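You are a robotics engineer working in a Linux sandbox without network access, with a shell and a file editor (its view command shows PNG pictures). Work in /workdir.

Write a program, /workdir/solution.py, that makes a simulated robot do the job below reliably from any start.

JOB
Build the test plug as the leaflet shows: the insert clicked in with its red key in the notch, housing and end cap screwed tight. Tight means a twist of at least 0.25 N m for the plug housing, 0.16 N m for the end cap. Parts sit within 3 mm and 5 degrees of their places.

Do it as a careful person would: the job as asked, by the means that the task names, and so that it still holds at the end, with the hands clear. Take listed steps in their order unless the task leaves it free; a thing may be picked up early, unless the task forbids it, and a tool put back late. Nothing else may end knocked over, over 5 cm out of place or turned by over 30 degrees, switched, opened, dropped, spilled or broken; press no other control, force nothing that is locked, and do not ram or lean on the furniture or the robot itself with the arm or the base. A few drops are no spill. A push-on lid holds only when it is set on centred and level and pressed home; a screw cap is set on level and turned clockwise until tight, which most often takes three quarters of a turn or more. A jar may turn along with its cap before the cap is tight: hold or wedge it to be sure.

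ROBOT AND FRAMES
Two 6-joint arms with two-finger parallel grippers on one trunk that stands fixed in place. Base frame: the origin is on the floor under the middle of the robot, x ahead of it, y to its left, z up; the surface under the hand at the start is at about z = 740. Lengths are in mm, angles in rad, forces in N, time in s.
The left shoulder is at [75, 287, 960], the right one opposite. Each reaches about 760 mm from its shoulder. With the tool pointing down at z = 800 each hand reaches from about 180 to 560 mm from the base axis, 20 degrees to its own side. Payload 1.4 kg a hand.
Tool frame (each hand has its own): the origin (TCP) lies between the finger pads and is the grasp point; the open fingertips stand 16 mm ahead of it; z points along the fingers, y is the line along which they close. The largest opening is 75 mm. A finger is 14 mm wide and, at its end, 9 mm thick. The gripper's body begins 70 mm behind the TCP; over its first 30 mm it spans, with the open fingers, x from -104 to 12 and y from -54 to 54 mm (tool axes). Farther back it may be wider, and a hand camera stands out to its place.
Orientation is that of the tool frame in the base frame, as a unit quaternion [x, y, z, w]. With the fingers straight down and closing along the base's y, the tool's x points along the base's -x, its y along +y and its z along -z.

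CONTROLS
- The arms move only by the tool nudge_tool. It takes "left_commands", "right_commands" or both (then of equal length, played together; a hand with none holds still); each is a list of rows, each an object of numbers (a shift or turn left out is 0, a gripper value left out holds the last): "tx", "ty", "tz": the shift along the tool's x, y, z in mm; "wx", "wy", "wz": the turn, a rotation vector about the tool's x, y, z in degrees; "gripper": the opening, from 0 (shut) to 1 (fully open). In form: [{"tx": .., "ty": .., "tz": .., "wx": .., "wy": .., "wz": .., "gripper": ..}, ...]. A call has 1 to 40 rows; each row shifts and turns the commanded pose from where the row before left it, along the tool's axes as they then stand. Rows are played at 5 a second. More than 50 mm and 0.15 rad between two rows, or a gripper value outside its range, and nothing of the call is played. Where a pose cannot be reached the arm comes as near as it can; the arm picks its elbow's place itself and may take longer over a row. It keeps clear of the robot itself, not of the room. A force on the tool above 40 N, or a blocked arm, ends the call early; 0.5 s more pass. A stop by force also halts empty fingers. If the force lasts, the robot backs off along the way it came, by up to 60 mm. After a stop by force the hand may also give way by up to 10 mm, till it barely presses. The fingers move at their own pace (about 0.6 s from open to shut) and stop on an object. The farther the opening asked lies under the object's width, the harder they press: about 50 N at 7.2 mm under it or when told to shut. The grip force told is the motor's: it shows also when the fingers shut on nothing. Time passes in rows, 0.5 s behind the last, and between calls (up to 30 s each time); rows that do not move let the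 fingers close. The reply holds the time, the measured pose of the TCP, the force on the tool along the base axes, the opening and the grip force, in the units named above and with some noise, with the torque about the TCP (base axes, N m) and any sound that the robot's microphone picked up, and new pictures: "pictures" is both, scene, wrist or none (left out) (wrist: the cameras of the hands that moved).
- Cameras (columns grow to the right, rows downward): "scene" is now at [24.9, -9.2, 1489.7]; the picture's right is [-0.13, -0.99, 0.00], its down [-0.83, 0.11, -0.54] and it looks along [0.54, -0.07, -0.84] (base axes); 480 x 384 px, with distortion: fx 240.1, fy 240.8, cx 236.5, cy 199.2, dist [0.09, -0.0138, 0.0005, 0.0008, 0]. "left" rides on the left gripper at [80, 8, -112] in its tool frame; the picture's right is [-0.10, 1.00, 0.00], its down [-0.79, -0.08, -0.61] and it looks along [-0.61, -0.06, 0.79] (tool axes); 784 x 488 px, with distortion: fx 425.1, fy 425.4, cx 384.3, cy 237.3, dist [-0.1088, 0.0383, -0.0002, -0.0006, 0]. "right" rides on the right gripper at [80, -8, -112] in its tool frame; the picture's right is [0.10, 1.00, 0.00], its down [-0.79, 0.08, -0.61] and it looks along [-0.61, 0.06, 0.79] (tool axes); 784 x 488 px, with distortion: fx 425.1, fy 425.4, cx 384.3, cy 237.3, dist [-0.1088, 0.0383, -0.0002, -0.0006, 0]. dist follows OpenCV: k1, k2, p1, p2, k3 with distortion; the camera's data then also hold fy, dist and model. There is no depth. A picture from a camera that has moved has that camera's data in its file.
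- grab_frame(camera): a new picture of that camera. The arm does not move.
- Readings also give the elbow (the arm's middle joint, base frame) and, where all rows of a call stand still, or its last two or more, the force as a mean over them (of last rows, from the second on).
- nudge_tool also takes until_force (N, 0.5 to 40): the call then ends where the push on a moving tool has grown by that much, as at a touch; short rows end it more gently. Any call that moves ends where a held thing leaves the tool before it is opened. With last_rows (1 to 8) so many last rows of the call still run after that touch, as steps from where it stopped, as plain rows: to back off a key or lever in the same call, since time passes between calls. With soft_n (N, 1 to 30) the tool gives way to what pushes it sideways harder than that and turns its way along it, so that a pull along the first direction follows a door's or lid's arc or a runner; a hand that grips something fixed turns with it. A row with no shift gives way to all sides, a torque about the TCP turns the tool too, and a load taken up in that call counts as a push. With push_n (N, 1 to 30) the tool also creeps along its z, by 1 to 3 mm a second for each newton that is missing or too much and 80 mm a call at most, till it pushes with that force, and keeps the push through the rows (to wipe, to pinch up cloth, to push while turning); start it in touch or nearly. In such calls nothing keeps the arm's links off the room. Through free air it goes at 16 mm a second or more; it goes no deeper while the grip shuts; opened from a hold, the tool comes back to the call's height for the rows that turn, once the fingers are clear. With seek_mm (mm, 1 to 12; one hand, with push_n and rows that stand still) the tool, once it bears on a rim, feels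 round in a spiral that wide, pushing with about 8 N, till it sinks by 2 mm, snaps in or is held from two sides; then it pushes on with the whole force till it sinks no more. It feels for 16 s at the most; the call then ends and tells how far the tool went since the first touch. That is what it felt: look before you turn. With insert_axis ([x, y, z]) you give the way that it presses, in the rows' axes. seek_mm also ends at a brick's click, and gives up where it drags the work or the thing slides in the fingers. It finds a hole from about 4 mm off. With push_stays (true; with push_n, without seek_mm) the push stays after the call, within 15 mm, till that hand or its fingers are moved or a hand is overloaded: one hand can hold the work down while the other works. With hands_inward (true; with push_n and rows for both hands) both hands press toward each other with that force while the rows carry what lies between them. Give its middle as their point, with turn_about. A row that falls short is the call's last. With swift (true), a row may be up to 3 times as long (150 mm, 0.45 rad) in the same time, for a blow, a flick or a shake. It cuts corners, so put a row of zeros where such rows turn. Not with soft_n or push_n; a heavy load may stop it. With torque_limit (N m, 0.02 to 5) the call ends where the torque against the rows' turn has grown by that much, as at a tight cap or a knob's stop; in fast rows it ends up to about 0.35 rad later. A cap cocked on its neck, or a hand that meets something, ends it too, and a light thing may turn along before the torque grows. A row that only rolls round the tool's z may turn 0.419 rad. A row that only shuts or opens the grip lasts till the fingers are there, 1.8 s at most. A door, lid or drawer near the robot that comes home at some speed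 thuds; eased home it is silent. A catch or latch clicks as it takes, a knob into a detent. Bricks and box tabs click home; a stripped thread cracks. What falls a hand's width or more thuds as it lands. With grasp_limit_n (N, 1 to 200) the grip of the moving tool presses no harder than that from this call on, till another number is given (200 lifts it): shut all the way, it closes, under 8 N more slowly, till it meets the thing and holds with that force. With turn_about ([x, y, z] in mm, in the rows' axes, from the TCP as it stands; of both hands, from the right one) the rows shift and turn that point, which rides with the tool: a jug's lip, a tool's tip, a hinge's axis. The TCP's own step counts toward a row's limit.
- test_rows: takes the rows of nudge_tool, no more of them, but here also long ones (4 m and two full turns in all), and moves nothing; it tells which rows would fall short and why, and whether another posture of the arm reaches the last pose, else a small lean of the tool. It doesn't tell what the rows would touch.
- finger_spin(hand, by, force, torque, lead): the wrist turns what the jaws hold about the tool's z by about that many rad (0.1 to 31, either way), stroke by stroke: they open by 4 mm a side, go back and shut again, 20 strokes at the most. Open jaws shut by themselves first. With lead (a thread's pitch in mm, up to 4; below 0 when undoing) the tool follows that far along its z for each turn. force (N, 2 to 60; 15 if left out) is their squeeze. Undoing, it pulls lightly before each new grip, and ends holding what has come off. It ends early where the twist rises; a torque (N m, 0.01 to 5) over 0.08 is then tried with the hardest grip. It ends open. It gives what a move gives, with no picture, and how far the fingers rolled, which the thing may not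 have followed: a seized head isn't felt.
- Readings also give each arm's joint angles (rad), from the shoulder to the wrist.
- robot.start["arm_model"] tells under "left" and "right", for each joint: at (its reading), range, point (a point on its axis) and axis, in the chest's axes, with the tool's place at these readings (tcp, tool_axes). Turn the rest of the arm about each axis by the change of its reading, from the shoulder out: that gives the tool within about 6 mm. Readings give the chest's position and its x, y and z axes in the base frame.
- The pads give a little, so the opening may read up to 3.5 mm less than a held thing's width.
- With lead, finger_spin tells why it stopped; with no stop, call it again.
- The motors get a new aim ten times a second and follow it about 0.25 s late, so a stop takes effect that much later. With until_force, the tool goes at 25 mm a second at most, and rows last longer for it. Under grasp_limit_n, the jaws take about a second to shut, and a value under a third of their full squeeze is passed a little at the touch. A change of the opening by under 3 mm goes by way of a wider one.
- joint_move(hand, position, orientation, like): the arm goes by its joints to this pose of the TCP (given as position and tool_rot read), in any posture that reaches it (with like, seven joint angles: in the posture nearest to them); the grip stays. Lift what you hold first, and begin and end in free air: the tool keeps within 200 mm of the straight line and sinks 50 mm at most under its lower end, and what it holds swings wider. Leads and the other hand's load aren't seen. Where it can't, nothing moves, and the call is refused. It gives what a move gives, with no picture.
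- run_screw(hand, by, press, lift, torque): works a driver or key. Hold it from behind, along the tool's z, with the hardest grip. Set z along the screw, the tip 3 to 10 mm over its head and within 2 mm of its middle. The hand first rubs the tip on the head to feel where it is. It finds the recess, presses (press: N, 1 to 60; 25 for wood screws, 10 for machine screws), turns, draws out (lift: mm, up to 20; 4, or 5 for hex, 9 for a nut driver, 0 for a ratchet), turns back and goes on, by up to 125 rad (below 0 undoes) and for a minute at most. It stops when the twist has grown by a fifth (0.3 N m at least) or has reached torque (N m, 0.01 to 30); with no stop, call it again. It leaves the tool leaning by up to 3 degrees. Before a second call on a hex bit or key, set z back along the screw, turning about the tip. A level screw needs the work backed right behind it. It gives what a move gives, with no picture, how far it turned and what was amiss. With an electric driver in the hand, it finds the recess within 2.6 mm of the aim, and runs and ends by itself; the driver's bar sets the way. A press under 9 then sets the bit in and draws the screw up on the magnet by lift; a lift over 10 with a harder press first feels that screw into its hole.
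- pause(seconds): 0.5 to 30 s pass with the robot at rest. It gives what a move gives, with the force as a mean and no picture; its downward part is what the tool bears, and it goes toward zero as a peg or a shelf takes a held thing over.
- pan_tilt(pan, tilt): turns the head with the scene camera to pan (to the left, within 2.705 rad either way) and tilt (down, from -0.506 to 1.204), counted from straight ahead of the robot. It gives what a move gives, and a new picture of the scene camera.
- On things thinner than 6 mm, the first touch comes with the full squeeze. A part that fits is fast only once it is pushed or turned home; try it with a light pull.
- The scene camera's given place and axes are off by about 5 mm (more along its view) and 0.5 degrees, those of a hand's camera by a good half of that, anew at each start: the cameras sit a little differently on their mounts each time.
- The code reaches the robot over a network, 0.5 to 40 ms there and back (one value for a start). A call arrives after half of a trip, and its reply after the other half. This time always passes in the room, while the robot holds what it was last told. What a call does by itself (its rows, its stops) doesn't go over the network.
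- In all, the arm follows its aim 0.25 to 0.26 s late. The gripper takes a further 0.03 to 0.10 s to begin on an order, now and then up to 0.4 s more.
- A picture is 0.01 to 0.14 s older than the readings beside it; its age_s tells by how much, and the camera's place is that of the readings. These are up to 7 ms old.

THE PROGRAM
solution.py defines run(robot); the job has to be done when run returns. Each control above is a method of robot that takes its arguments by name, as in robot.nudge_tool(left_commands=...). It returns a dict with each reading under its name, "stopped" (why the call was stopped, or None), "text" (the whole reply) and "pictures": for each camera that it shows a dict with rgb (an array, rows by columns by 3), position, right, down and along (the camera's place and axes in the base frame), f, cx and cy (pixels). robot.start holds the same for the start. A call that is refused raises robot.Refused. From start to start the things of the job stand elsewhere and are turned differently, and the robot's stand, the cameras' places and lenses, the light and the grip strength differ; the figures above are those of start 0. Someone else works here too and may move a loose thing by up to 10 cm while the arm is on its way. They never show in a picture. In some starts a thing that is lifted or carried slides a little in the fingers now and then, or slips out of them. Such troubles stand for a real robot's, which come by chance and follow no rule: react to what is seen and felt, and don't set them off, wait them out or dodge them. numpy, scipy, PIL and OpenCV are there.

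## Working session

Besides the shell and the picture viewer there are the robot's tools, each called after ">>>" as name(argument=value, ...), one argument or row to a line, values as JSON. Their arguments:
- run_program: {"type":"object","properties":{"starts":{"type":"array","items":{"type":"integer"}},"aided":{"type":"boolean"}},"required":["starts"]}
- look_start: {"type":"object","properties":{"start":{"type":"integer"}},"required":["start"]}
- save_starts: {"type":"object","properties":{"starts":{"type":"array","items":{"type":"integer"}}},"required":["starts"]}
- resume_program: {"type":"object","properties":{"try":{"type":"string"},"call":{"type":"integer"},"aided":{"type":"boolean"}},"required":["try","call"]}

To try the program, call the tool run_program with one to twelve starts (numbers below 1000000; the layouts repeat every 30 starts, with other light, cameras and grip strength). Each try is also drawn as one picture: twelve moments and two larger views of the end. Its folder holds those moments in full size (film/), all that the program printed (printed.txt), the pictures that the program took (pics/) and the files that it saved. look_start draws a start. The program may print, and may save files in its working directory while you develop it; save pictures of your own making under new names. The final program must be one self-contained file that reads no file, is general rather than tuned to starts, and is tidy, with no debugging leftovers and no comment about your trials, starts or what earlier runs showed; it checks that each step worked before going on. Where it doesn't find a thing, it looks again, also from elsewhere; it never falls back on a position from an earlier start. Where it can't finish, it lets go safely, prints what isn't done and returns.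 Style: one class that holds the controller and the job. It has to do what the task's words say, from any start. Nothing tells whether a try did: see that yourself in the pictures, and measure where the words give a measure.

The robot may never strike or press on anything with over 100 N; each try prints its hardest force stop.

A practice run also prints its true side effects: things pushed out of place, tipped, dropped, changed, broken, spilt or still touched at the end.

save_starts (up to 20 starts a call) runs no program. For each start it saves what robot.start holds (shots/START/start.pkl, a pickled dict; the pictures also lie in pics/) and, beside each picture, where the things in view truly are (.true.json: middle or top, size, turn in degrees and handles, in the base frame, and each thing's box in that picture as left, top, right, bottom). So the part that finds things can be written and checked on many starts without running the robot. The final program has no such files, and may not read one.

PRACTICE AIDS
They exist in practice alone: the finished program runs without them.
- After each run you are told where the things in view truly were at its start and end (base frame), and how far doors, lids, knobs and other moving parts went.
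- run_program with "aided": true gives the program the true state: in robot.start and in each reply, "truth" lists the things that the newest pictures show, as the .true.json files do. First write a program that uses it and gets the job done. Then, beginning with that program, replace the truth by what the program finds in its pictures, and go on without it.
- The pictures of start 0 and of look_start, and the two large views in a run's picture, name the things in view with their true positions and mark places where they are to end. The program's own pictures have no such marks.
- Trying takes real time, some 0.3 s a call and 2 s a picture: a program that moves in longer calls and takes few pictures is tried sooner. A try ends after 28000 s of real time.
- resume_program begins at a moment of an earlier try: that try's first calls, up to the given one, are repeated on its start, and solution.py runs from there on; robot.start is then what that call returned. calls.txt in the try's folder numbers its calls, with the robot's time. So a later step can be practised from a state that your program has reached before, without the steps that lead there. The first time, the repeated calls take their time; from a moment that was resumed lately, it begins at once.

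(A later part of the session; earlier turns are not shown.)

View /workdir/view/scenes0.png

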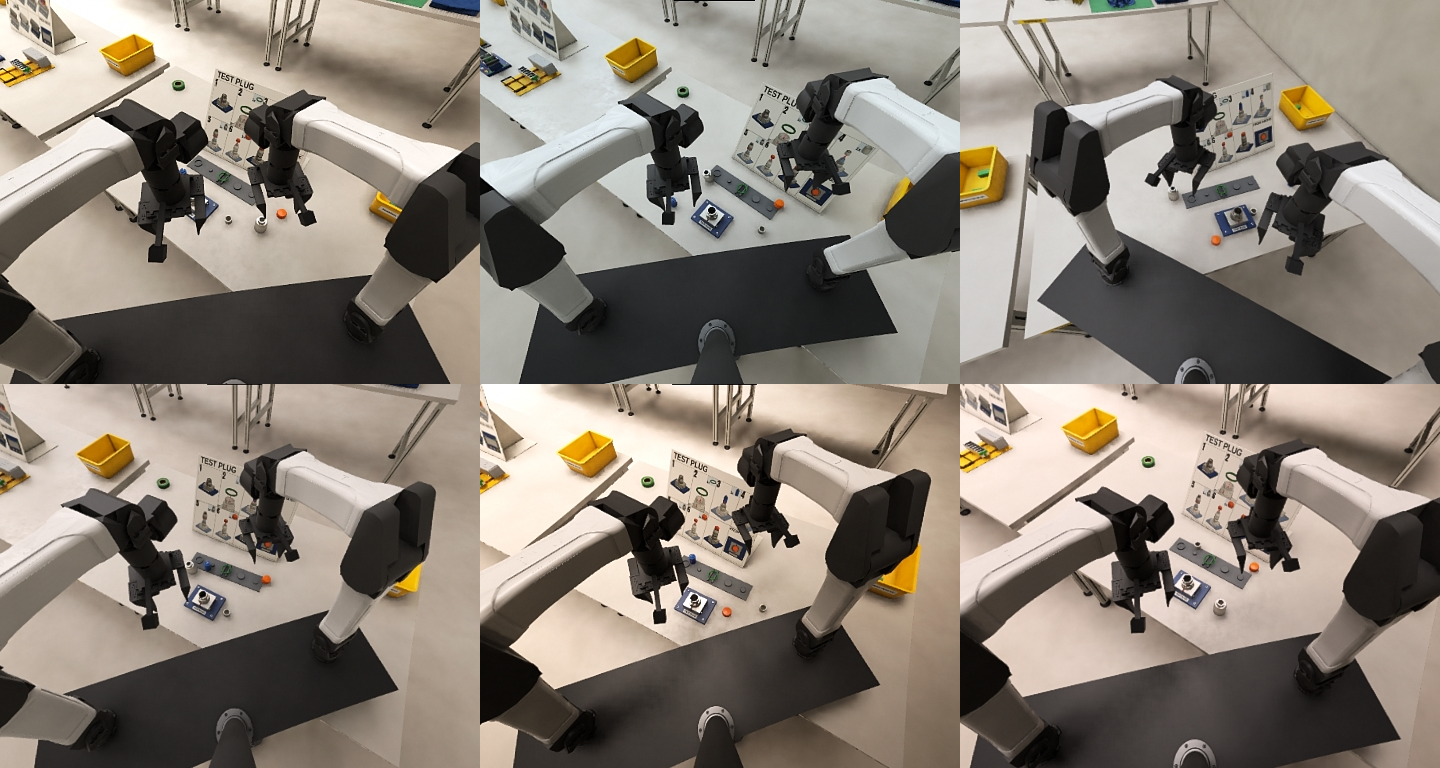

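View /workdir/view/scenes6.png

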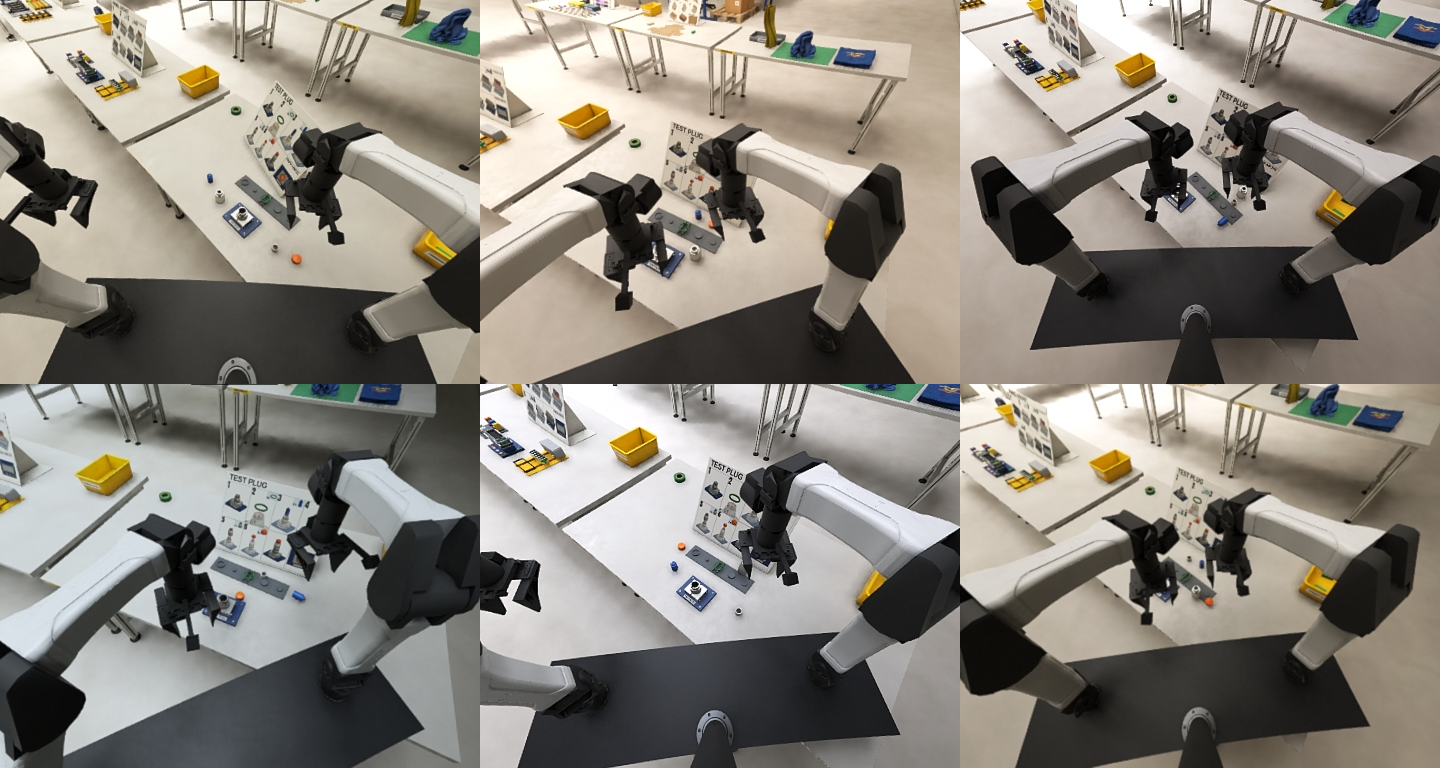

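```bash
cd /workdir; cat > dev/kin.py <<'E'
import numpy as np
from scipy.spatial.transform import Rotation as Rot
class Arm:
    def __init__(s,m,chest_p,chest_R):
        s.idx=[0,1,3,4,5,6]
        s.at=np.array(m['at'])[s.idx]; s.rng=np.array(m['range'])[s.idx]
        s.pt=np.array(m['point'])[s.idx]@chest_R.T+chest_p
        ax=np.array(m['axis'])[s.idx]@chest_R.T; s.ax=ax/np.linalg.norm(ax,axis=1)[:,None]
        s.tcp=chest_R@np.array(m['tcp'])+chest_p
        s.R0=Rot.from_matrix(chest_R@np.array(m['tool_axes']).T).as_matrix()
    def fk(s,q):
        R=np.eye(3);t=np.zeros(3);P=[];A=[]
        for i in range(6):
            P.append(R@s.pt[i]+t);A.append(R@s.ax[i])
            a=s.ax[i];K=np.array([[0,-a[2],a[1]],[a[2],0,-a[0]],[-a[1],a[0],0]]);d=q[i]-s.at[i]
            Ri=np.eye(3)+np.sin(d)*K+(1-np.cos(d))*K@K
            t=R@(s.pt[i]-Ri@s.pt[i])+t;R=R@Ri
        return R@s.tcp+t,R@s.R0,np.array(P),np.array(A)
    def ik(s,p,R,q0,n=60,margin=0.0):
        q=np.array(q0,float)
        for _ in range(n):
            pp,RR,P,A=s.fk(q)
            e=np.r_[p-pp,200*Rot.from_matrix(R@RR.T).as_rotvec()]
            if np.linalg.norm(e)<0.05:break
            J=np.vstack([np.cross(A,pp-P).T,200*A.T])
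            dq=J.T@np.linalg.solve(J@J.T+100*np.eye(6),e)
            dq*=min(1,0.4/np.abs(dq).max())
            q=np.clip(q+dq,s.rng[:,0]+margin,s.rng[:,1]-margin)
        return q,np.linalg.norm(e)
E
cat > dev/t1.py <<'E'
import pickle,sys,numpy as np
sys.path.insert(0,'dev')
from kin import *
np.set_printoptions(precision=3,suppress=True,linewidth=150)
d=pickle.load(open('shots/0/start.pkl','rb'))
for side in('left','right'):
    a=Arm(d['arm_model'][side],np.array(d['chest position']),np.array(d['chest axes']).T)
    print(side,a.fk(np.array([0,0,np.pi/2,np.pi/2,np.pi/2,0])))
    print(a.fk(np.array([0,np.pi/2,0,0,np.pi/2,0])))
D=np.diag([-1.,1,-1])
for z in (760,800,850,900,950,1000):
  out=[]
  for tilt in (0,10,20,30,40,50,60):
    R=Rot.from_euler('y',-tilt,degrees=True).as_matrix()@D
    ok=[]
    for r in range(100,800,10):
        q,e=a.ik(np.array([60+r,-300,z]),R,a.at)
        if e<1: ok.append(r)
    out.append((tilt,min(ok),max(ok)) if ok else None)
  print(z,out)
E
python3 dev/t1.py
```

```text
left (array([ 280.88 ,  300.073, 1043.607]), array([[-1., -0., -0.],
       [-0.,  1.,  0.],
       [ 0.,  0., -1.]]), array([[  59.94 ,  300.012,  919.   ],
       [  79.979,  299.989,  959.9  ],
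       [  80.007,  299.998, 1223.872],
       [ 324.944,  300.036, 1283.937],
       [ 364.441,  300.073, 1209.936],
       [ 324.898,  300.092, 1174.635]]), array([[ 0.,  0., -1.],
       [-0.,  1.,  0.],
       [-0.,  1., -0.],
       [-0.,  1., -0.],
       [ 1.,  0., -0.],
       [ 0., -0.,  1.]]))
(array([829.218, 300.175, 975.872]), array([[-0., -0.,  1.],
       [-0.,  1.,  0.],
       [-1., -0., -0.]]), array([[  59.94 ,  300.012,  919.   ],
       [  79.979,  299.989,  959.9  ],
       [ 343.951,  300.047,  959.872],
       [ 588.888,  300.085, 1019.937],
       [ 662.889,  300.128, 1059.434],
       [ 698.19 ,  300.161, 1019.89 ]]), array([[ 0.,  0., -1.],
       [-0.,  1.,  0.],
       [-0.,  1., -0.],
       [-0.,  1.,  0.],
       [ 0.,  0.,  1.],
       [-1., -0.,  0.]]))
right (array([ 281.048, -299.894, 1043.641]), array([[-1., -0., -0.],
       [-0.,  1., -0.],
       [ 0., -0., -1.]]), array([[  60.06 , -299.988,  919.   ],
       [  80.054, -299.96 ,  959.9  ],
       [  80.034, -299.918, 1223.856],
       [ 325.032, -299.856, 1283.858],
       [ 364.484, -299.936, 1209.945],
       [ 325.026, -299.936, 1174.554]]), array([[ 0.,  0.,  1.],
       [-0.,  1.,  0.],
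       [-0.,  1.,  0.],
       [-0.,  1.,  0.],
       [-1., -0.,  0.],
       [-0., -0., -1.]]))
(array([ 829.225, -299.768,  975.938]), array([[-0., -0.,  1.],
       [ 0.,  1.,  0.],
       [-1.,  0., -0.]]), array([[  60.06 , -299.988,  919.   ],
       [  80.054, -299.96 ,  959.9  ],
       [ 344.011, -299.857,  959.921],
       [ 589.009, -299.796, 1019.922],
       [ 662.921, -299.867, 1059.374],
       [ 698.312, -299.85 , 1019.916]]), array([[ 0.,  0.,  1.],
       [-0.,  1.,  0.],
       [-0.,  1., -0.],
       [-0.,  1., -0.],
       [-0., -0., -1.],
       [ 1.,  0., -0.]]))
760 [(0, 100, 490), (10, 100, 530), (20, 140, 570), (30, 190, 610), (40, 230, 650), (50, 260, 690), (60, 320, 720)]
800 [(0, 100, 480), (10, 100, 520), (20, 100, 570), (30, 150, 610), (40, 210, 650), (50, 260, 690), (60, 300, 720)]
850 [(0, 100, 470), (10, 100, 510), (20, 100, 560), (30, 100, 600), (40, 120, 640), (50, 210, 680), (60, 280, 720)]
900 [(0, 100, 450), (10, 100, 500), (20, 100, 540), (30, 100, 590), (40, 100, 630), (50, 140, 670), (60, 180, 710)]
950 [(0, 100, 410), (10, 100, 470), (20, 100, 520), (30, 100, 570), (40, 100, 610), (50, 100, 660), (60, 160, 700)]
1000 [(0, 100, 350), (10, 100, 430), (20, 100, 490), (30, 100, 540), (40, 100, 590), (50, 100, 640), (60, 110, 680)]
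```

```bash
cd /workdir; cat > dev/base0.py <<'E'
import numpy as np, cv2, pickle, os, sys
from scipy.spatial.transform import Rotation as Rot
np.set_printoptions(precision=2,suppress=True,linewidth=150)
DOWN=np.diag([-1.,1,-1])
def orient(yaw=0,tilt=0,roll=0):
    return (Rot.from_euler('z',yaw,degrees=True)*Rot.from_euler('y',-tilt,degrees=True)).as_matrix()@DOWN@Rot.from_euler('z',roll,degrees=True).as_matrix()
class C:
    def __init__(s,robot):
        s.r=robot; s.last=robot.start
        s.cmd={h:s.pose(h) for h in('left','right')}
    def pose(s,h):
        return np.array(s.last[h+'_position']),Rot.from_quat(s.last[h+'_tool_rot']).as_matrix()
    def rows(s,h,p,R,step=40,ang=0.12):
        p0,R0=s.cmd[h]
        rv=Rot.from_matrix(R0.T@R).as_rotvec()
        n=max(1,int(np.ceil(max(np.linalg.norm(p-p0)/step,np.linalg.norm(rv)/ang))))
        out=[];Rk=R0
        for k in range(n):
            d=Rk.T@(p-p0)/n; w=np.degrees(rv/n)
            out.append(dict(tx=d[0],ty=d[1],tz=d[2],wx=w[0],wy=w[1],wz=w[2]))
            Rk=Rk@Rot.from_rotvec(rv/n).as_matrix()
        return [{k:float(v) for k,v in r.items()} for r in out]
    def go(s,h,p,R,**kw):
        p=np.array(p,float)
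        rows=s.rows(h,p,R)
        s.last=s.r.nudge_tool(**{h+'_commands':rows},**kw)
        s.cmd[h]=(p,R)
        s.show(h)
        return s.last
    def show(s,h):
        p,R=s.cmd[h];pm,Rm=s.pose(h)
        print(h,'t',s.last['t'],'cmd',p,'err',pm-p,np.degrees(Rot.from_matrix(Rm@R.T).as_rotvec()),'F',s.last[h+'_ft_force'],s.last['stopped'])
E
cat dev/base0.py > solution.py; cat >> solution.py <<'E'
def run(robot):
    print(os.getcwd(),os.listdir('.'),os.path.exists('/workdir/dev/kin.py'),sys.version)
    print([a for a in dir(robot)])
    c=C(robot)
    c.go('left',[250,420,1050],orient(20))
    print(c.last['text'])
    c.go('right',[250,-420,1050],orient(-20))
    for i in range(2):
        c.last=robot.nudge_tool(right_commands=[{}]); c.show('right')
    r=robot.grab_frame(camera='scene'); print(r.keys(), r['text'])
    # leaflet
    c.go('right',[480,-330,1000],orient(0,30))
    c.go('right',[480,-400,960],orient(0,55),pictures='wrist')
    c.go('left',[480,200,960],orient(-45,45))
    c.go('left',[560,20,960],orient(-45,55),pictures='both')
    print(c.last['text'])
    c.go('left',[600,-20,930],orient(-45,55),pictures='wrist')
    c.go('left',[620,-20,870],orient(-45,55),pictures='wrist')
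    c.go('left',[450,60,900],orient(-25,0),pictures='wrist')
    c.go('left',[480,50,860],orient(-25,0),pictures='wrist')
    print(robot.test_rows(left_commands=[dict(tx=-300.)]))
E
```

```text
(no output)
```

>>> run_program(
  starts=[0],
  aided=true,
)

```text
start 0: the program ran to its end; ended at 17 s after 14 calls; force stops 0; side effects: none; picture: runs/003_start0/film.png
truly, at the start (base frame, mm): sealing ring middle [604.0, -39.0, 757.0], turned -133.0 degrees; spacer sleeve middle [419.0, -38.0, 751.0], turned 118.0 degrees; contact insert middle [634.0, 113.0, 765.0], turned 165.0 degrees; plug housing middle [380.0, -144.0, 771.0], turned 150.0 degrees; end cap middle [421.0, -227.0, 750.0], turned 65.0 degrees; peg board middle [604.0, -39.0, 747.0], turned -133.0 degrees; leaflet middle [722.0, -181.0, 873.0], turned -129.0 degrees
truly, at the end (base frame, mm): spacer sleeve middle [419.0, -38.0, 751.0], turned 118.0 degrees; contact insert middle [634.0, 113.0, 765.0], turned 165.0 degrees; plug housing middle [380.0, -144.0, 771.0], turned 150.0 degrees; end cap middle [421.0, -227.0, 750.0], turned 65.0 degrees; leaflet middle [722.0, -181.0, 873.0], turned -129.0 degrees; peg board middle [604.0, -39.0, 747.0], turned -133.0 degrees; terminal block middle [393.0, -614.0, 753.0], turned -140.0 degrees; bench bin middle [424.0, -650.0, 782.0], turned -135.0 degrees; terminal block middle [456.0, -687.0, 753.0], turned -130.0 degrees
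033, 0.888, 0.019, 0.458]
right_ft_force: [2.2, 0.8, 0.1]
right_moment: [0.0, 0.0, -0.03]
right_gripper_width: 75.0
right_grip_force: 0.0
right_joint angles: [-0.08, 0.049, 0.0, 2.203, -0.056, 1.443, -0.087]
right_elbow: [94.8, -303.7, 1225.3]
left joints allow a turn about the tool's z of: [1.92, -2.094]
chest position: [-0.0, -0.0, 959.9]
chest axes: [[1.0, 0.0, 0.0], [0.0, 1.0, 0.0], [0.0, 0.0, 1.0]]
head pan, tilt: [-0.129, 1.0]
left t 13.8 cmd [600. -20. 930.] err [ -91.3 -199.2    5.4] [ -0.12  -0.55 -10.44] F [-3.8, 5.7, 1.3] None
left t 14.8 cmd [620. -20. 870.] err [-100.4 -216.6   57.6] [ -4.77  -3.15 -12.91] F [-4.1, 3.3, 5.3] None
left t 15.7 cmd [450.  60. 900.] err [  58.1 -283.4   18.5] [-37.12 -41.72 -26.69] F [1.9, -2.1, 2.8] None
left t 16.5 cmd [480.  50. 860.] err [  27.4 -272.6   57.4] [-36.74 -41.25 -26.58] F [-2.1, 3.3, 3.9] None
{'stopped': None, 'text': 'left hand would fall short: row 1 (row 1: the arm is stretched; short by 300.0 mm and 0.0 rad; no clear posture reaches the last pose from here)', 'left hand would fall short': 'row 1 (row 1: the arm is stretched; short by 300.0 mm and 0.0 rad; no clear posture reaches the last pose from here)', 'truth': [{'name': 'sealing ring', 'centre': [604.0, -39.0, 757.0], 'size': [42.0, 42.0, 4.0], 'yaw': -133.0, 'tilt': 0, 'foot_top_z': [755.0, 759.0]}, {'name': 'spacer sleeve', 'centre': [419.0, -38.0, 751.0], 'size': [25.0, 25.0, 22.0], 'yaw': 118.0, 'tilt': 0, 'foot_top_z': [740.0, 762.0]}, {'name': 'plug housing', 'centre': [380.0, -144.0, 771.0], 'size': [42.0, 42.0, 62.0], 'yaw': 150.0, 'tilt': 0, 'foot_top_z': [740.0, 802.0]}, {'name': 'end cap', 'centre': [421.0, -227.0, 750.0], 'size': [34.0, 34.0, 20.0], 'yaw': 65.0, 'tilt': 0, 'foot_top_z': [740.0, 760.0]}, {'name': 'leaflet', 'centre': [722.0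, -181.0, 873.0], 'size': [420.0, 193.0, 265.0], 'yaw': -129.0, 'tilt': 0, 'foot_top_z': [740.0, 1005.0]}, {'name': 'peg board', 'centre': [604.0, -39.0, 747.0], 'size': [320.0, 72.0, 15.0], 'yaw': -133.0, 'tilt': 0, 'foot_top_z': [740.0, 755.0]}, {'name': 'terminal block', 'centre': [393.0, -614.0, 753.0], 'size': [46.0, 24.0, 19.0], 'yaw': -140.0, 'tilt': 0, 'foot_top_z': [744.0, 763.0]}, {'name': 'bench bin', 'centre': [424.0, -650.0, 782.0], 'size': [150.0, 220.0, 85.0], 'yaw': -135.0, 'tilt': 0, 'foot_top_z': [740.0, 825.0]}, {'name': 'terminal block', 'centre': [456.0, -687.0, 753.0], 'size': [46.0, 24.0, 19.0], 'yaw': -130.0, 'tilt': 0, 'foot_top_z': [744.0, 763.0]}], 'pictures': {}}
```

```bash
cd /workdir; ls -R runs/003_start0; cat runs/003_start0/printed.txt | cut -c1-400; cat runs/003_start0/calls.txt | cut -c1-200
```

```text
runs/003_start0:
calls.txt
film
film.png
pics
printed.txt
solution.py

runs/003_start0/film:
00_0s.png
01_0s.png
02_5s.png
03_5s.png
04_5s.png
05_11s.png
06_11s.png
07_13s.png
08_13s.png
09_13s.png
10_17s.png
11_17s.png

runs/003_start0/pics:
000_left.json
000_left.png
000_right.json
000_right.png
000_scene.json
000_scene.png
005_scene.json
005_scene.png
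007_right.json
007_right.png
010_left.json
010_left.png
010_scene.json
010_scene.png
011_left.json
011_left.png
012_left.json
012_left.png
013_left.json
013_left.png
014_left.json
014_left.png
/workdir/runs/003_start0 ['.link', 'solution.py', 'printed.txt', 'pics'] True 3.13.15 (main, Aug  5 2026, 12:25:43) [GCC 15.3.0]
['Refused', '__class__', '__delattr__', '__dict__', '__dir__', '__doc__', '__eq__', '__firstlineno__', '__format__', '__ge__', '__getattr__', '__getattribute__', '__getstate__', '__gt__', '__hash__', '__init__', '__init_subclass__', '__le__', '__lt__', '__module__', '__ne__', '__new__', '__reduce__', '__reduce_ex__', '__repr__', '__setattr__', '__sizeof__', '__static_attributes__', '__str__', '__s
left t 1.6 cmd [ 250.  420. 1050.] err [   9.  -169.9  -16. ] [  0.39  -0.86 -10.02] F [4.1, -1.0, 2.5] None
t: 1.6
left_position: [259.0, 250.1, 1034.0]
left_tool_rot: [-0.087, 0.996, 0.002, 0.008]
left_ft_force: [4.1, -1.0, 2.5]
left_moment: [0.02, -0.01, 0.1]
left_gripper_width: 74.7
left_grip_force: 0.1
left_joint angles: [0.178, -0.091, 0.0, 1.695, 1.524, 1.578, 0.353]
left_elbow: [57.9, 301.1, 1222.2]
left hand out of reach, approached as far as the arm can: row 5 (row 5: joint 4 at its end (1 is at the shoulder); short by 19.0 mm and 0.017 rad)
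right_position: [298.2, -150.9, 988.0]
right_tool_rot: [0.0, 1.0, 0.004, 0.002]
right_ft_force: [-1.3, -0.5, 0.1]
right_moment: [0.03, -0.04, 0.05]
right_gripper_width: 75.0
right_grip_force: 0.1
right_joint angles: [0.483, 0.171, 0.0, 1.606, 1.356, 1.566, 0.483]
right_elbow: [117.6, -268.0, 1222.4]
left joints allow a turn about the tool's z of: [1.396, -0.524]
chest position: [-0.0, -0.0, 959.9]
chest axes: [[1.0, 0.0, 0.0], [0.0, 1.0, 0.0], [0.0, 0.0, 1.0]]
head pan, tilt: [-0.129, 1.0]
right t 3.5 cmd [ 250. -420. 1050.] err [ 11.3  65.  -17. ] [-0.08 -0.45  4.6 ] F [1.9, 0.2, 0.6] None
right t 4.2 cmd [ 250. -420. 1050.] err [ 11.7  65.4 -17. ] [-0.08 -0.45  4.71] F [-0.3, 0.0, -1.0] None
right t 5.0 cmd [ 250. -420. 1050.] err [ 11.7  65.4 -17. ] [-0.08 -0.45  4.71] F [-0.3, 0.5, -0.5] None
dict_keys(['stopped', 'text', 'taken', 'truth', 'pictures']) taken
right t 7.0 cmd [ 480. -330. 1000.] err [  1.3  83.1 -16.9] [ 0.48 -0.27  4.4 ] F [1.2, -0.1, 0.6] None
right t 8.3 cmd [ 480. -400.  960.] err [  9.7  83.  -19.1] [0.19 0.43 4.36] F [3.3, 0.2, 0.4] None
left t 11.2 cmd [480. 200. 960.] err [ -35.3 -202.9  -12.2] [ 0.06 -0.3  -9.57] F [2.5, -2.9, 1.4] None
left t 12.9 cmd [560.  20. 960.] err [ -67.4 -214.8   -9.5] [ -0.29  -0.69 -10.21] F [7.2, -7.6, 1.0] None
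t: 12.9
left_position: [492.6, -194.8, 950.5]
left_tool_rot: [0.411, 0.783, -0.214, 0.415]
left_ft_force: [7.2, -7.6, 1.0]
left_moment: [0.09, 0.04, -0.02]
left_gripper_width: 74.7
left_grip_force: 0.0
left_joint angles: [0.831, 0.934, 0.0, 0.855, 0.386, 1.463, -0.082]
left_elbow: [217.4, 126.9, 1116.0]
right_position: [489.6, -317.2, 940.7]
right_tool_rot: [-0.033, 0.888, 0.019, 0.458]
right_ft_force: [2.2, 0.8, 0.1]
right_moment: [0.0, 0.0, -0.03]
right_gripper_width: 75.0
right_grip_force: 0.0
right_joint angles: [-0.08, 0.049, 0.0, 2.203, -0.056, 1.443, -0.087]
right_elbow: [94.8, -303.7, 1225.3]
left joints allow a turn about the tool's z of: [1.92, -2.094]
chest position: [-0.0, -0.0, 959.9]
chest axes: [[1.0, 0.0, 0.0], [0.0, 1.0, 0.0], [0.0, 0.0, 1.0]]
head pan, tilt: [-0.129, 1.0]
left t 13.8 cmd [600. -20. 930.] err [ -91.3 -199.2    5.4] [ -0.12  -0.55 -10.44] F [-3.8, 5.7, 1.3] None
left t 14.8 cmd [620. -20. 870.] err [-100.4 -216.6   57.6] [ -4.77  -3.15 -12.91] F [-4.1, 3.3, 5.3] None
left t 15.7 cmd [450.  60. 900.] err [  58.1 -283.4   18.5] [-37.12 -41.72 -26.69] F [1.9, -2.1, 2.8] None
left t 16.5 cmd [480.  50. 860.] err [  27.4 -272.6   57.4] [-36.74 -41.25 -26.58] F [-2.1, 3.3, 3.9] None
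{'stopped': None, 'text': 'left hand would fall short: row 1 (row 1: the arm is stretched; short by 300.0 mm and 0.0 rad; no clear posture reaches the last pose from here)', 'left hand would fall short': 'row 1 (row 1: the arm is stretched; short by 300.0 mm and 0.0 rad; no clear posture reaches the last pose from here)', 'truth': [{'name': 'sealing ring', 'centre': [604.0, -39.0, 757.0], 'size': 
1 1.6 s nudge_tool
2 3.5 s nudge_tool
3 4.2 s nudge_tool
4 5.0 s nudge_tool
5 5.0 s grab_frame
6 7.0 s nudge_tool
7 8.3 s nudge_tool
8 11.2 s nudge_tool
9 12.9 s nudge_tool
10 13.8 s nudge_tool
11 14.8 s nudge_tool
12 15.7 s nudge_tool
13 16.5 s nudge_tool
14 16.5 s test_rows
```

View /workdir/runs/003_start0/film.png

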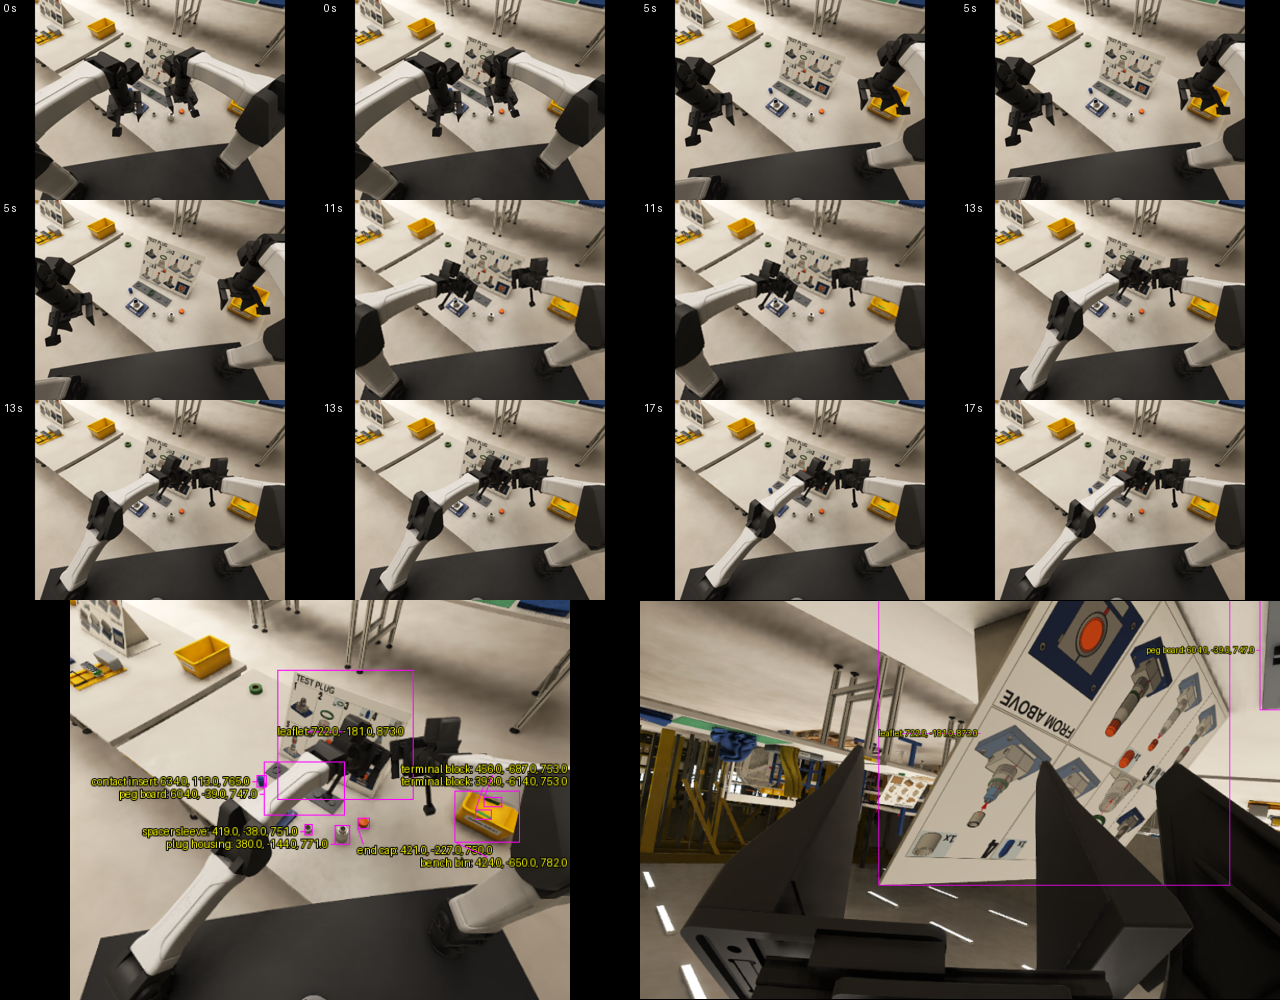

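```bash
cd /workdir; python3 -c "
from PIL import Image
d='runs/003_start0/pics/'
W=Image.new('RGB',(784*2,488*2))
for i,n in enumerate(['007_right','010_left','011_left','012_left']):
    W.paste(Image.open(d+n+'.png').rotate(180),(784*(i%2),488*(i//2)))
W.save('view/a.png')"
```

```text
(no output)
```

View /workdir/view/a.png

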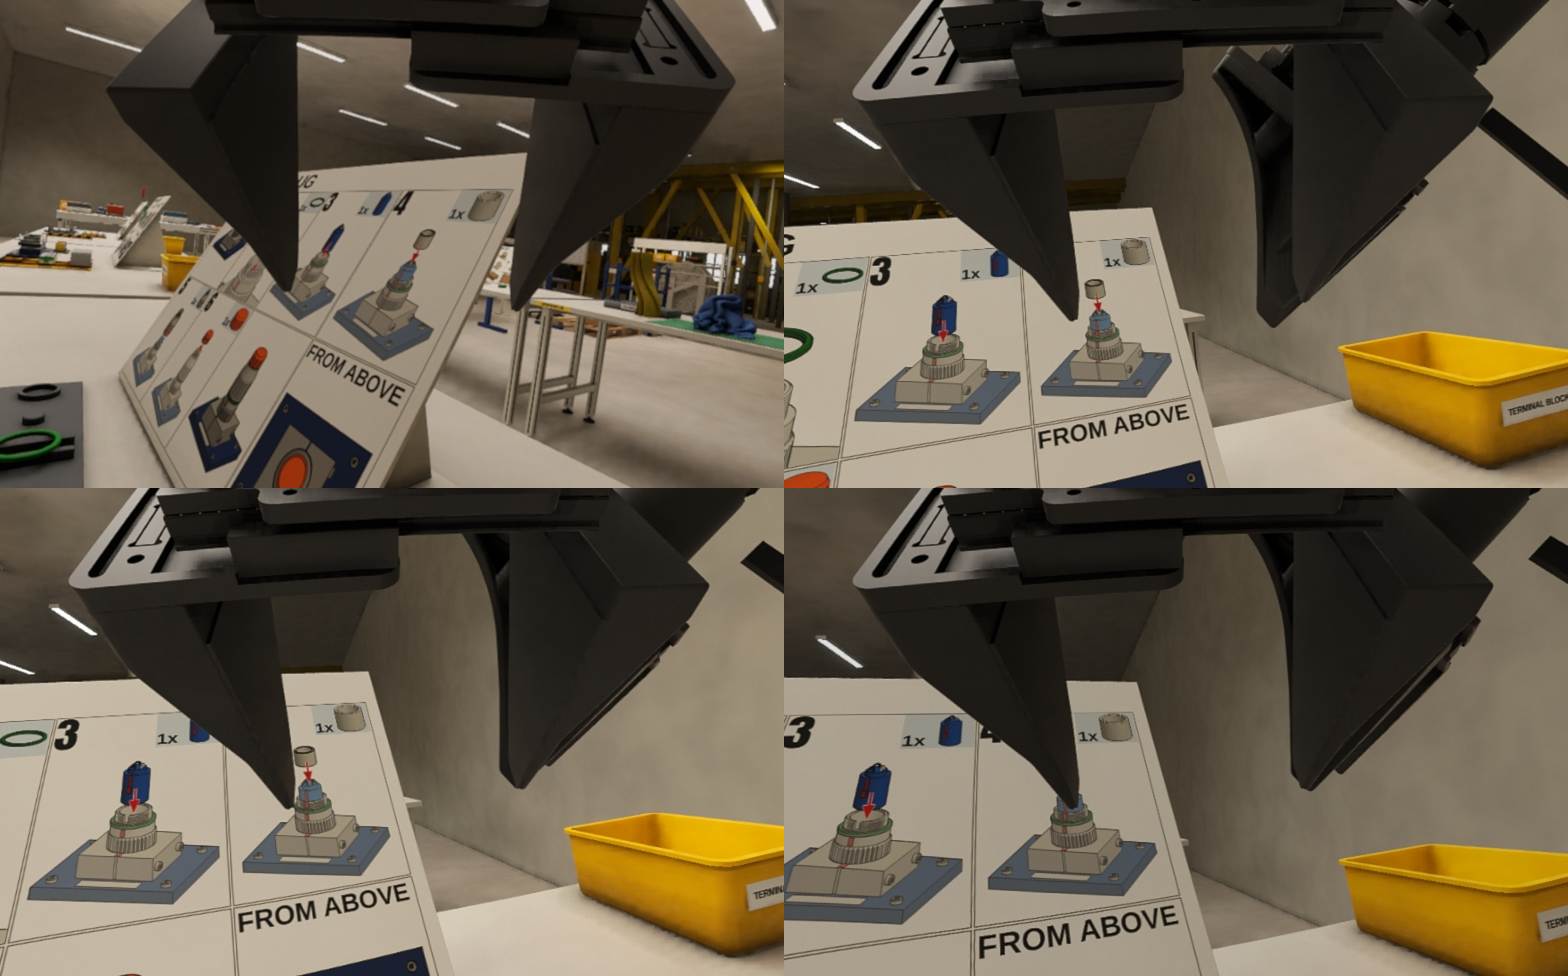

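```bash
cd /workdir; cat > dev/base0.py <<'E'
import numpy as np, cv2, pickle, os, sys
from scipy.spatial.transform import Rotation as Rot
sys.path.insert(0,'/workdir/dev')
from kin import Arm
np.set_printoptions(precision=2,suppress=True,linewidth=150)
DOWN=np.diag([-1.,1,-1])
def orient(yaw=0,tilt=0,roll=0):
    return (Rot.from_euler('z',yaw,degrees=True)*Rot.from_euler('y',-tilt,degrees=True)).as_matrix()@DOWN@Rot.from_euler('z',roll,degrees=True).as_matrix()
class C:
    def __init__(s,robot):
        s.r=robot; s.last=robot.start
        d=robot.start
        am=d.get('arm_model') or pickle.load(open('/workdir/shots/0/start.pkl','rb'))['arm_model']
        s.arm={h:Arm(am[h],np.array([0,0,960.]),np.eye(3)) for h in('left','right')}
        s.cmd={h:s.pose(h) for h in('left','right')}
        s.log=[]
    def pose(s,h):
        return np.array(s.last[h+'_position']),Rot.from_quat(s.last[h+'_tool_rot']).as_matrix()
    def q(s,h): return np.array(s.last[h+'_joint angles'])[[0,1,3,4,5,6]]
    def torows(s,poses):
        out=[]
        for (p0,R0),(p1,R1) in zip(poses,poses[1:]):
            d=R0.T@(p1-p0); w=np.degrees(Rot.from_matrix(R0.T@R1).as_rotvec())
            out.append({k:float(v) for k,v in zip(('tx','ty','tz','wx','wy','wz'),np.r_[d,w])})
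        return out
    def line(s,h,p,R,step=40,ang=0.12):
        p0,R0=s.cmd[h]
        rv=Rot.from_matrix(R0.T@R).as_rotvec()
        n=max(1,int(np.ceil(max(np.linalg.norm(p-p0)/step,np.linalg.norm(rv)/ang))))
        return [(p0+(p-p0)*k/n,R0@Rot.from_rotvec(rv*k/n).as_matrix()) for k in range(n+1)]
    def arc(s,h,p,R):
        a=s.arm[h]
        q0,_=a.ik(*s.cmd[h],s.q(h)); q1,e=a.ik(p,R,q0,margin=0.03)
        if e>1: print('UNREACH',h,p,e,q1)
        for n in range(1,41):
            P=[a.fk(q0+(q1-q0)*k/n)[:2] for k in range(n+1)]
            P[0]=s.cmd[h]
            if all(np.linalg.norm(b[0]-a_[0])<42 and np.linalg.norm(Rot.from_matrix(a_[1].T@b[1]).as_rotvec())<0.13 for a_,b in zip(P,P[1:])): return P
    def play(s,h,P,grip=None,show=True,still=0,**kw):
        rows=s.torows(P)+[{}]*still
        if grip is not None: rows[0]=dict(rows[0],gripper=grip)
        s.last=s.r.nudge_tool(**{h+'_commands':rows},**kw)
        s.cmd[h]=P[-1]
        s.log.append((h,P[-1],s.last))
        if show: s.show(h)
        return s.last
    def go(s,h,p,R,**kw): return s.play(h,s.arc(h,np.array(p,float),R),**kw)
    def lin(s,h,p,R=None,step=40,**kw): return s.play(h,s.line(h,np.array(p,float),s.cmd[h][1] if R is None else R,step),**kw)
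    def show(s,h):
        p,R=s.cmd[h];pm,Rm=s.pose(h)
        extra=[l for l in s.last['text'].split('\n') if not any(l.startswith(k) for k in('t:','left_','right_','chest','head','left joints','right joints'))]
        print(h,'t',s.last['t'],'cmd',p,'err',pm-p,np.degrees(Rot.from_matrix(Rm@R.T).as_rotvec()),'F',s.last[h+'_ft_force'],'w',s.last[h+'_gripper_width'],s.last['stopped'],extra)
    def save(s): pickle.dump(s.log,open('log.pkl','wb'))
E
cat > solution.py <<'E'
exec(open('/workdir/dev/base0.py').read())
def run(robot):
    c=C(robot)
    c.go('left',[280,420,980],orient(25,10))
    c.go('right',[250,-450,980],orient(-35,10),pictures='scene')
    c.go('left',[500,120,980],orient(-35,30),pictures='wrist')
    c.go('left',[560,20,980],orient(-38,38),pictures='wrist')
    c.go('left',[620,20,930],orient(-38,38),pictures='wrist')
    c.go('left',[620,10,880],orient(-38,38),pictures='wrist')
    c.go('left',[590,-10,830],orient(-38,35),pictures='wrist')
    c.go('left',[560,10,900],orient(-38,25),pictures='wrist')
    c.go('left',[470,60,900],orient(-30,5),pictures='wrist')
    c.go('left',[480,50,850],orient(-30,0),pictures='wrist')
    c.go('left',[470,60,810],orient(-30,20),pictures='wrist')
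    c.go('left',[470,60,900],orient(-30,20))
    c.go('left',[620,125,830],orient(-18,30),pictures='wrist')
    c.go('left',[630,120,900],orient(-18,30),pictures='wrist')
    c.go('left',[280,420,980],orient(25,10))
    c.go('right',[400,-140,900],orient(25,0),pictures='wrist')
    c.go('right',[380,-140,840],orient(25,0),pictures='wrist')
    c.go('right',[420,-40,840],orient(35,0),pictures='wrist')
    c.go('right',[420,-40,800],orient(35,0),pictures='wrist')
    c.save()
E
```

```text
(no output)
```

>>> run_program(
  starts=[0],
)

```text
start 0: the program ran to its end; ended at 29 s after 19 calls; force stops 0; side effects: none; picture: runs/004_start0/film.png
truly, at the start (base frame, mm): sealing ring middle [604.0, -39.0, 757.0], turned -133.0 degrees; spacer sleeve middle [419.0, -38.0, 751.0], turned 118.0 degrees; contact insert middle [634.0, 113.0, 765.0], turned 165.0 degrees; plug housing middle [380.0, -144.0, 771.0], turned 150.0 degrees; end cap middle [421.0, -227.0, 750.0], turned 65.0 degrees; peg board middle [604.0, -39.0, 747.0], turned -133.0 degrees; leaflet middle [722.0, -181.0, 873.0], turned -129.0 degrees
truly, at the end (base frame, mm): sealing ring middle [604.0, -39.0, 757.0], turned -133.0 degrees; spacer sleeve middle [419.0, -38.0, 751.0], turned 118.0 degrees; contact insert middle [634.0, 113.0, 765.0], turned 165.0 degrees; plug housing middle [380.0, -144.0, 771.0], turned 150.0 degrees; peg board middle [604.0, -39.0, 747.0], turned -133.0 degrees; leaflet middle [722.0, -181.0, 873.0], turned -129.0 degrees
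left t 2.6 cmd [280. 420. 980.] err [-1.   0.8  1. ] [0.15 0.39 0.2 ] F [0.0, -0.4, -0.5] w 74.7 None []
right t 5.0 cmd [ 249.99 -450.    979.99] err [-0.69 -0.4   1.11] [0.49 0.34 0.08] F [0.6, 1.3, -0.2] w 75.0 None []
left t 7.7 cmd [499.99 120.   979.99] err [-1.59 -0.2   2.11] [ 0.05 -0.01  0.2 ] F [3.1, -0.5, 1.0] w 74.7 None []
left t 8.9 cmd [559.99  20.   980.  ] err [-1.99  0.2   3.1 ] [-0.08 -0.03 -0.19] F [-10.7, 6.3, -4.5] w 74.7 None []
UNREACH left [620.  20. 930.] 12.628579294355323 [ 0.44  1.29  0.07  1.11  1.43 -0.18]
left t 9.9 cmd [610.08  24.63 925.89] err [ 0.62 -1.53  2.21] [ 0.   -0.11  0.13] F [2.1, -2.2, -1.1] w 74.7 None []
left t 10.8 cmd [619.45  10.26 879.83] err [0.15 1.04 0.67] [-0.26 -0.09 -0.  ] F [3.8, -1.5, -0.7] w 74.7 None []
left t 11.8 cmd [589.98  -9.99 830.  ] err [ 0.22 -0.41 -8.7 ] [ 0.38  0.53 -0.24] F [8.9, -5.0, -0.7] w 74.7 None []
UNREACH left [560.  10. 900.] 10.045726380158163 [ 0.52  1.31  0.08  1.31  1.51 -0.13]
left t 13.0 cmd [552.29  14.37 896.86] err [ 0.21  0.03 -6.06] [0.03 0.54 0.02] F [-4.6, 2.5, -1.5] w 74.7 None []
left t 14.4 cmd [470.  60. 900.] err [-0.1 -2.4 -1.3] [-0.23  0.31 -0.17] F [-6.3, 4.0, -0.6] w 74.7 None []
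UNREACH left [480.  50. 850.] 32.5696068331735 [0.54 1.18 0.52 1.42 1.57 0.01]
left t 15.4 cmd [468.68  56.72 848.01] err [ 1.22 -1.32  3.69] [-0.27 -0.11 -0.27] F [6.0, -3.5, 0.7] w 74.7 None []
left t 16.6 cmd [469.99  60.   810.  ] err [ 4.11 -4.1  20.3 ] [-0.83 -1.47  0.4 ] F [1.5, -2.4, 7.3] w 74.6 None []
left t 17.8 cmd [470.  60. 900.] err [ 0.6  1.5 -3.2] [0.09 0.08 0.24] F [-7.2, 4.2, -2.5] w 74.7 None []
left t 19.3 cmd [619.99 125.   830.  ] err [-0.99 -2.4   2.4 ] [0.06 0.06 0.02] F [-12.0, 3.2, -0.9] w 74.7 None []
UNREACH left [630. 120. 900.] 5.91649699230566 [ 0.31  1.29  0.14  1.18  1.57 -0.01]
left t 20.3 cmd [625.38 121.46 898.34] err [-0.78  0.64 -3.14] [0.   0.52 0.07] F [-7.7, 2.3, -0.7] w 74.7 None []
left t 23.7 cmd [279.97 419.98 979.99] err [ 3.13 -1.78 -1.29] [ 0.2  -0.3   0.06] F [1.6, 0.5, 0.3] w 74.7 None []
right t 26.5 cmd [ 400. -140.  900.] err [-0.7  0.  -0.6] [ 0.41 -0.26  0.18] F [-8.1, -4.0, -1.5] w 75.0 None []
right t 27.4 cmd [ 380. -140.  840.] err [ 1.9 -1.4 -0.6] [ 0.36 -0.04  0.07] F [1.4, 1.0, 1.6] w 75.0 None []
right t 28.6 cmd [420. -40. 840.] err [2.7 0.7 1.5] [ 0.5  -0.44 -0.2 ] F [-8.8, -6.4, -1.4] w 75.0 None []
right t 29.4 cmd [420. -40. 800.] err [ 1.7 -0.6  1.4] [ 0.14 -0.07 -0.2 ] F [-4.4, -2.8, 1.2] w 75.0 None []
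```

```bash
cd /workdir; cat > dev/mont.py <<'E'
import sys,glob,os
from PIL import Image,ImageDraw
def mont(files,out,cols=2,rot=True,scale=1,crop=None):
    ims=[]
    for f in files:
        im=Image.open(f).convert('RGB')
        if crop: im=im.crop(crop)
        if rot and 'scene' not in f and 'film' not in f: im=im.rotate(180)
        if scale!=1: im=im.resize((int(im.width*scale),int(im.height*scale)),Image.LANCZOS)
        ImageDraw.Draw(im).text((3,3),'/'.join(f.split('/')[-3::2]),fill=(255,255,0))
        ims.append(im)
    w=max(i.width for i in ims);h=max(i.height for i in ims)
    W=Image.new('RGB',(w*min(cols,len(ims)),h*((len(ims)+cols-1)//cols)))
    for i,im in enumerate(ims): W.paste(im,(w*(i%cols),h*(i//cols)))
    W.save(out)
if __name__=='__main__':
    import argparse
    a=argparse.ArgumentParser();a.add_argument('run');a.add_argument('n',nargs='+');a.add_argument('-o',default='a');a.add_argument('-c',type=int,default=2);a.add_argument('-s',type=float,default=1);a.add_argument('--crop');a.add_argument('--raw',action='store_true')
    a=a.parse_args()
    d=sorted(glob.glob(f'/workdir/runs/{a.run}*'))[-1]
    fs=[]
    for n in a.n:
        if '-' in n:
            lo,hi=map(int,n.split('-'))
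            fs+=[f for f in sorted(glob.glob(f'{d}/pics/*.png')) if lo<=int(os.path.basename(f).split('_')[0])<=hi]
        else: fs+=sorted(glob.glob(f'{d}/pics/{int(n):03d}_*.png' if n.isdigit() else f'{d}/pics/{n}*.png'))
    mont(fs,f'/workdir/view/{a.o}.png',a.c,not a.raw,a.s,tuple(map(int,a.crop.split(','))) if a.crop else None)
E
python3 dev/mont.py 004 4 5 6 7 -o a;python3 dev/mont.py 004 8 10 11 13 -o b; python3 dev/mont.py 004 16 17 18 19 -o c
```

```text
(no output)
```

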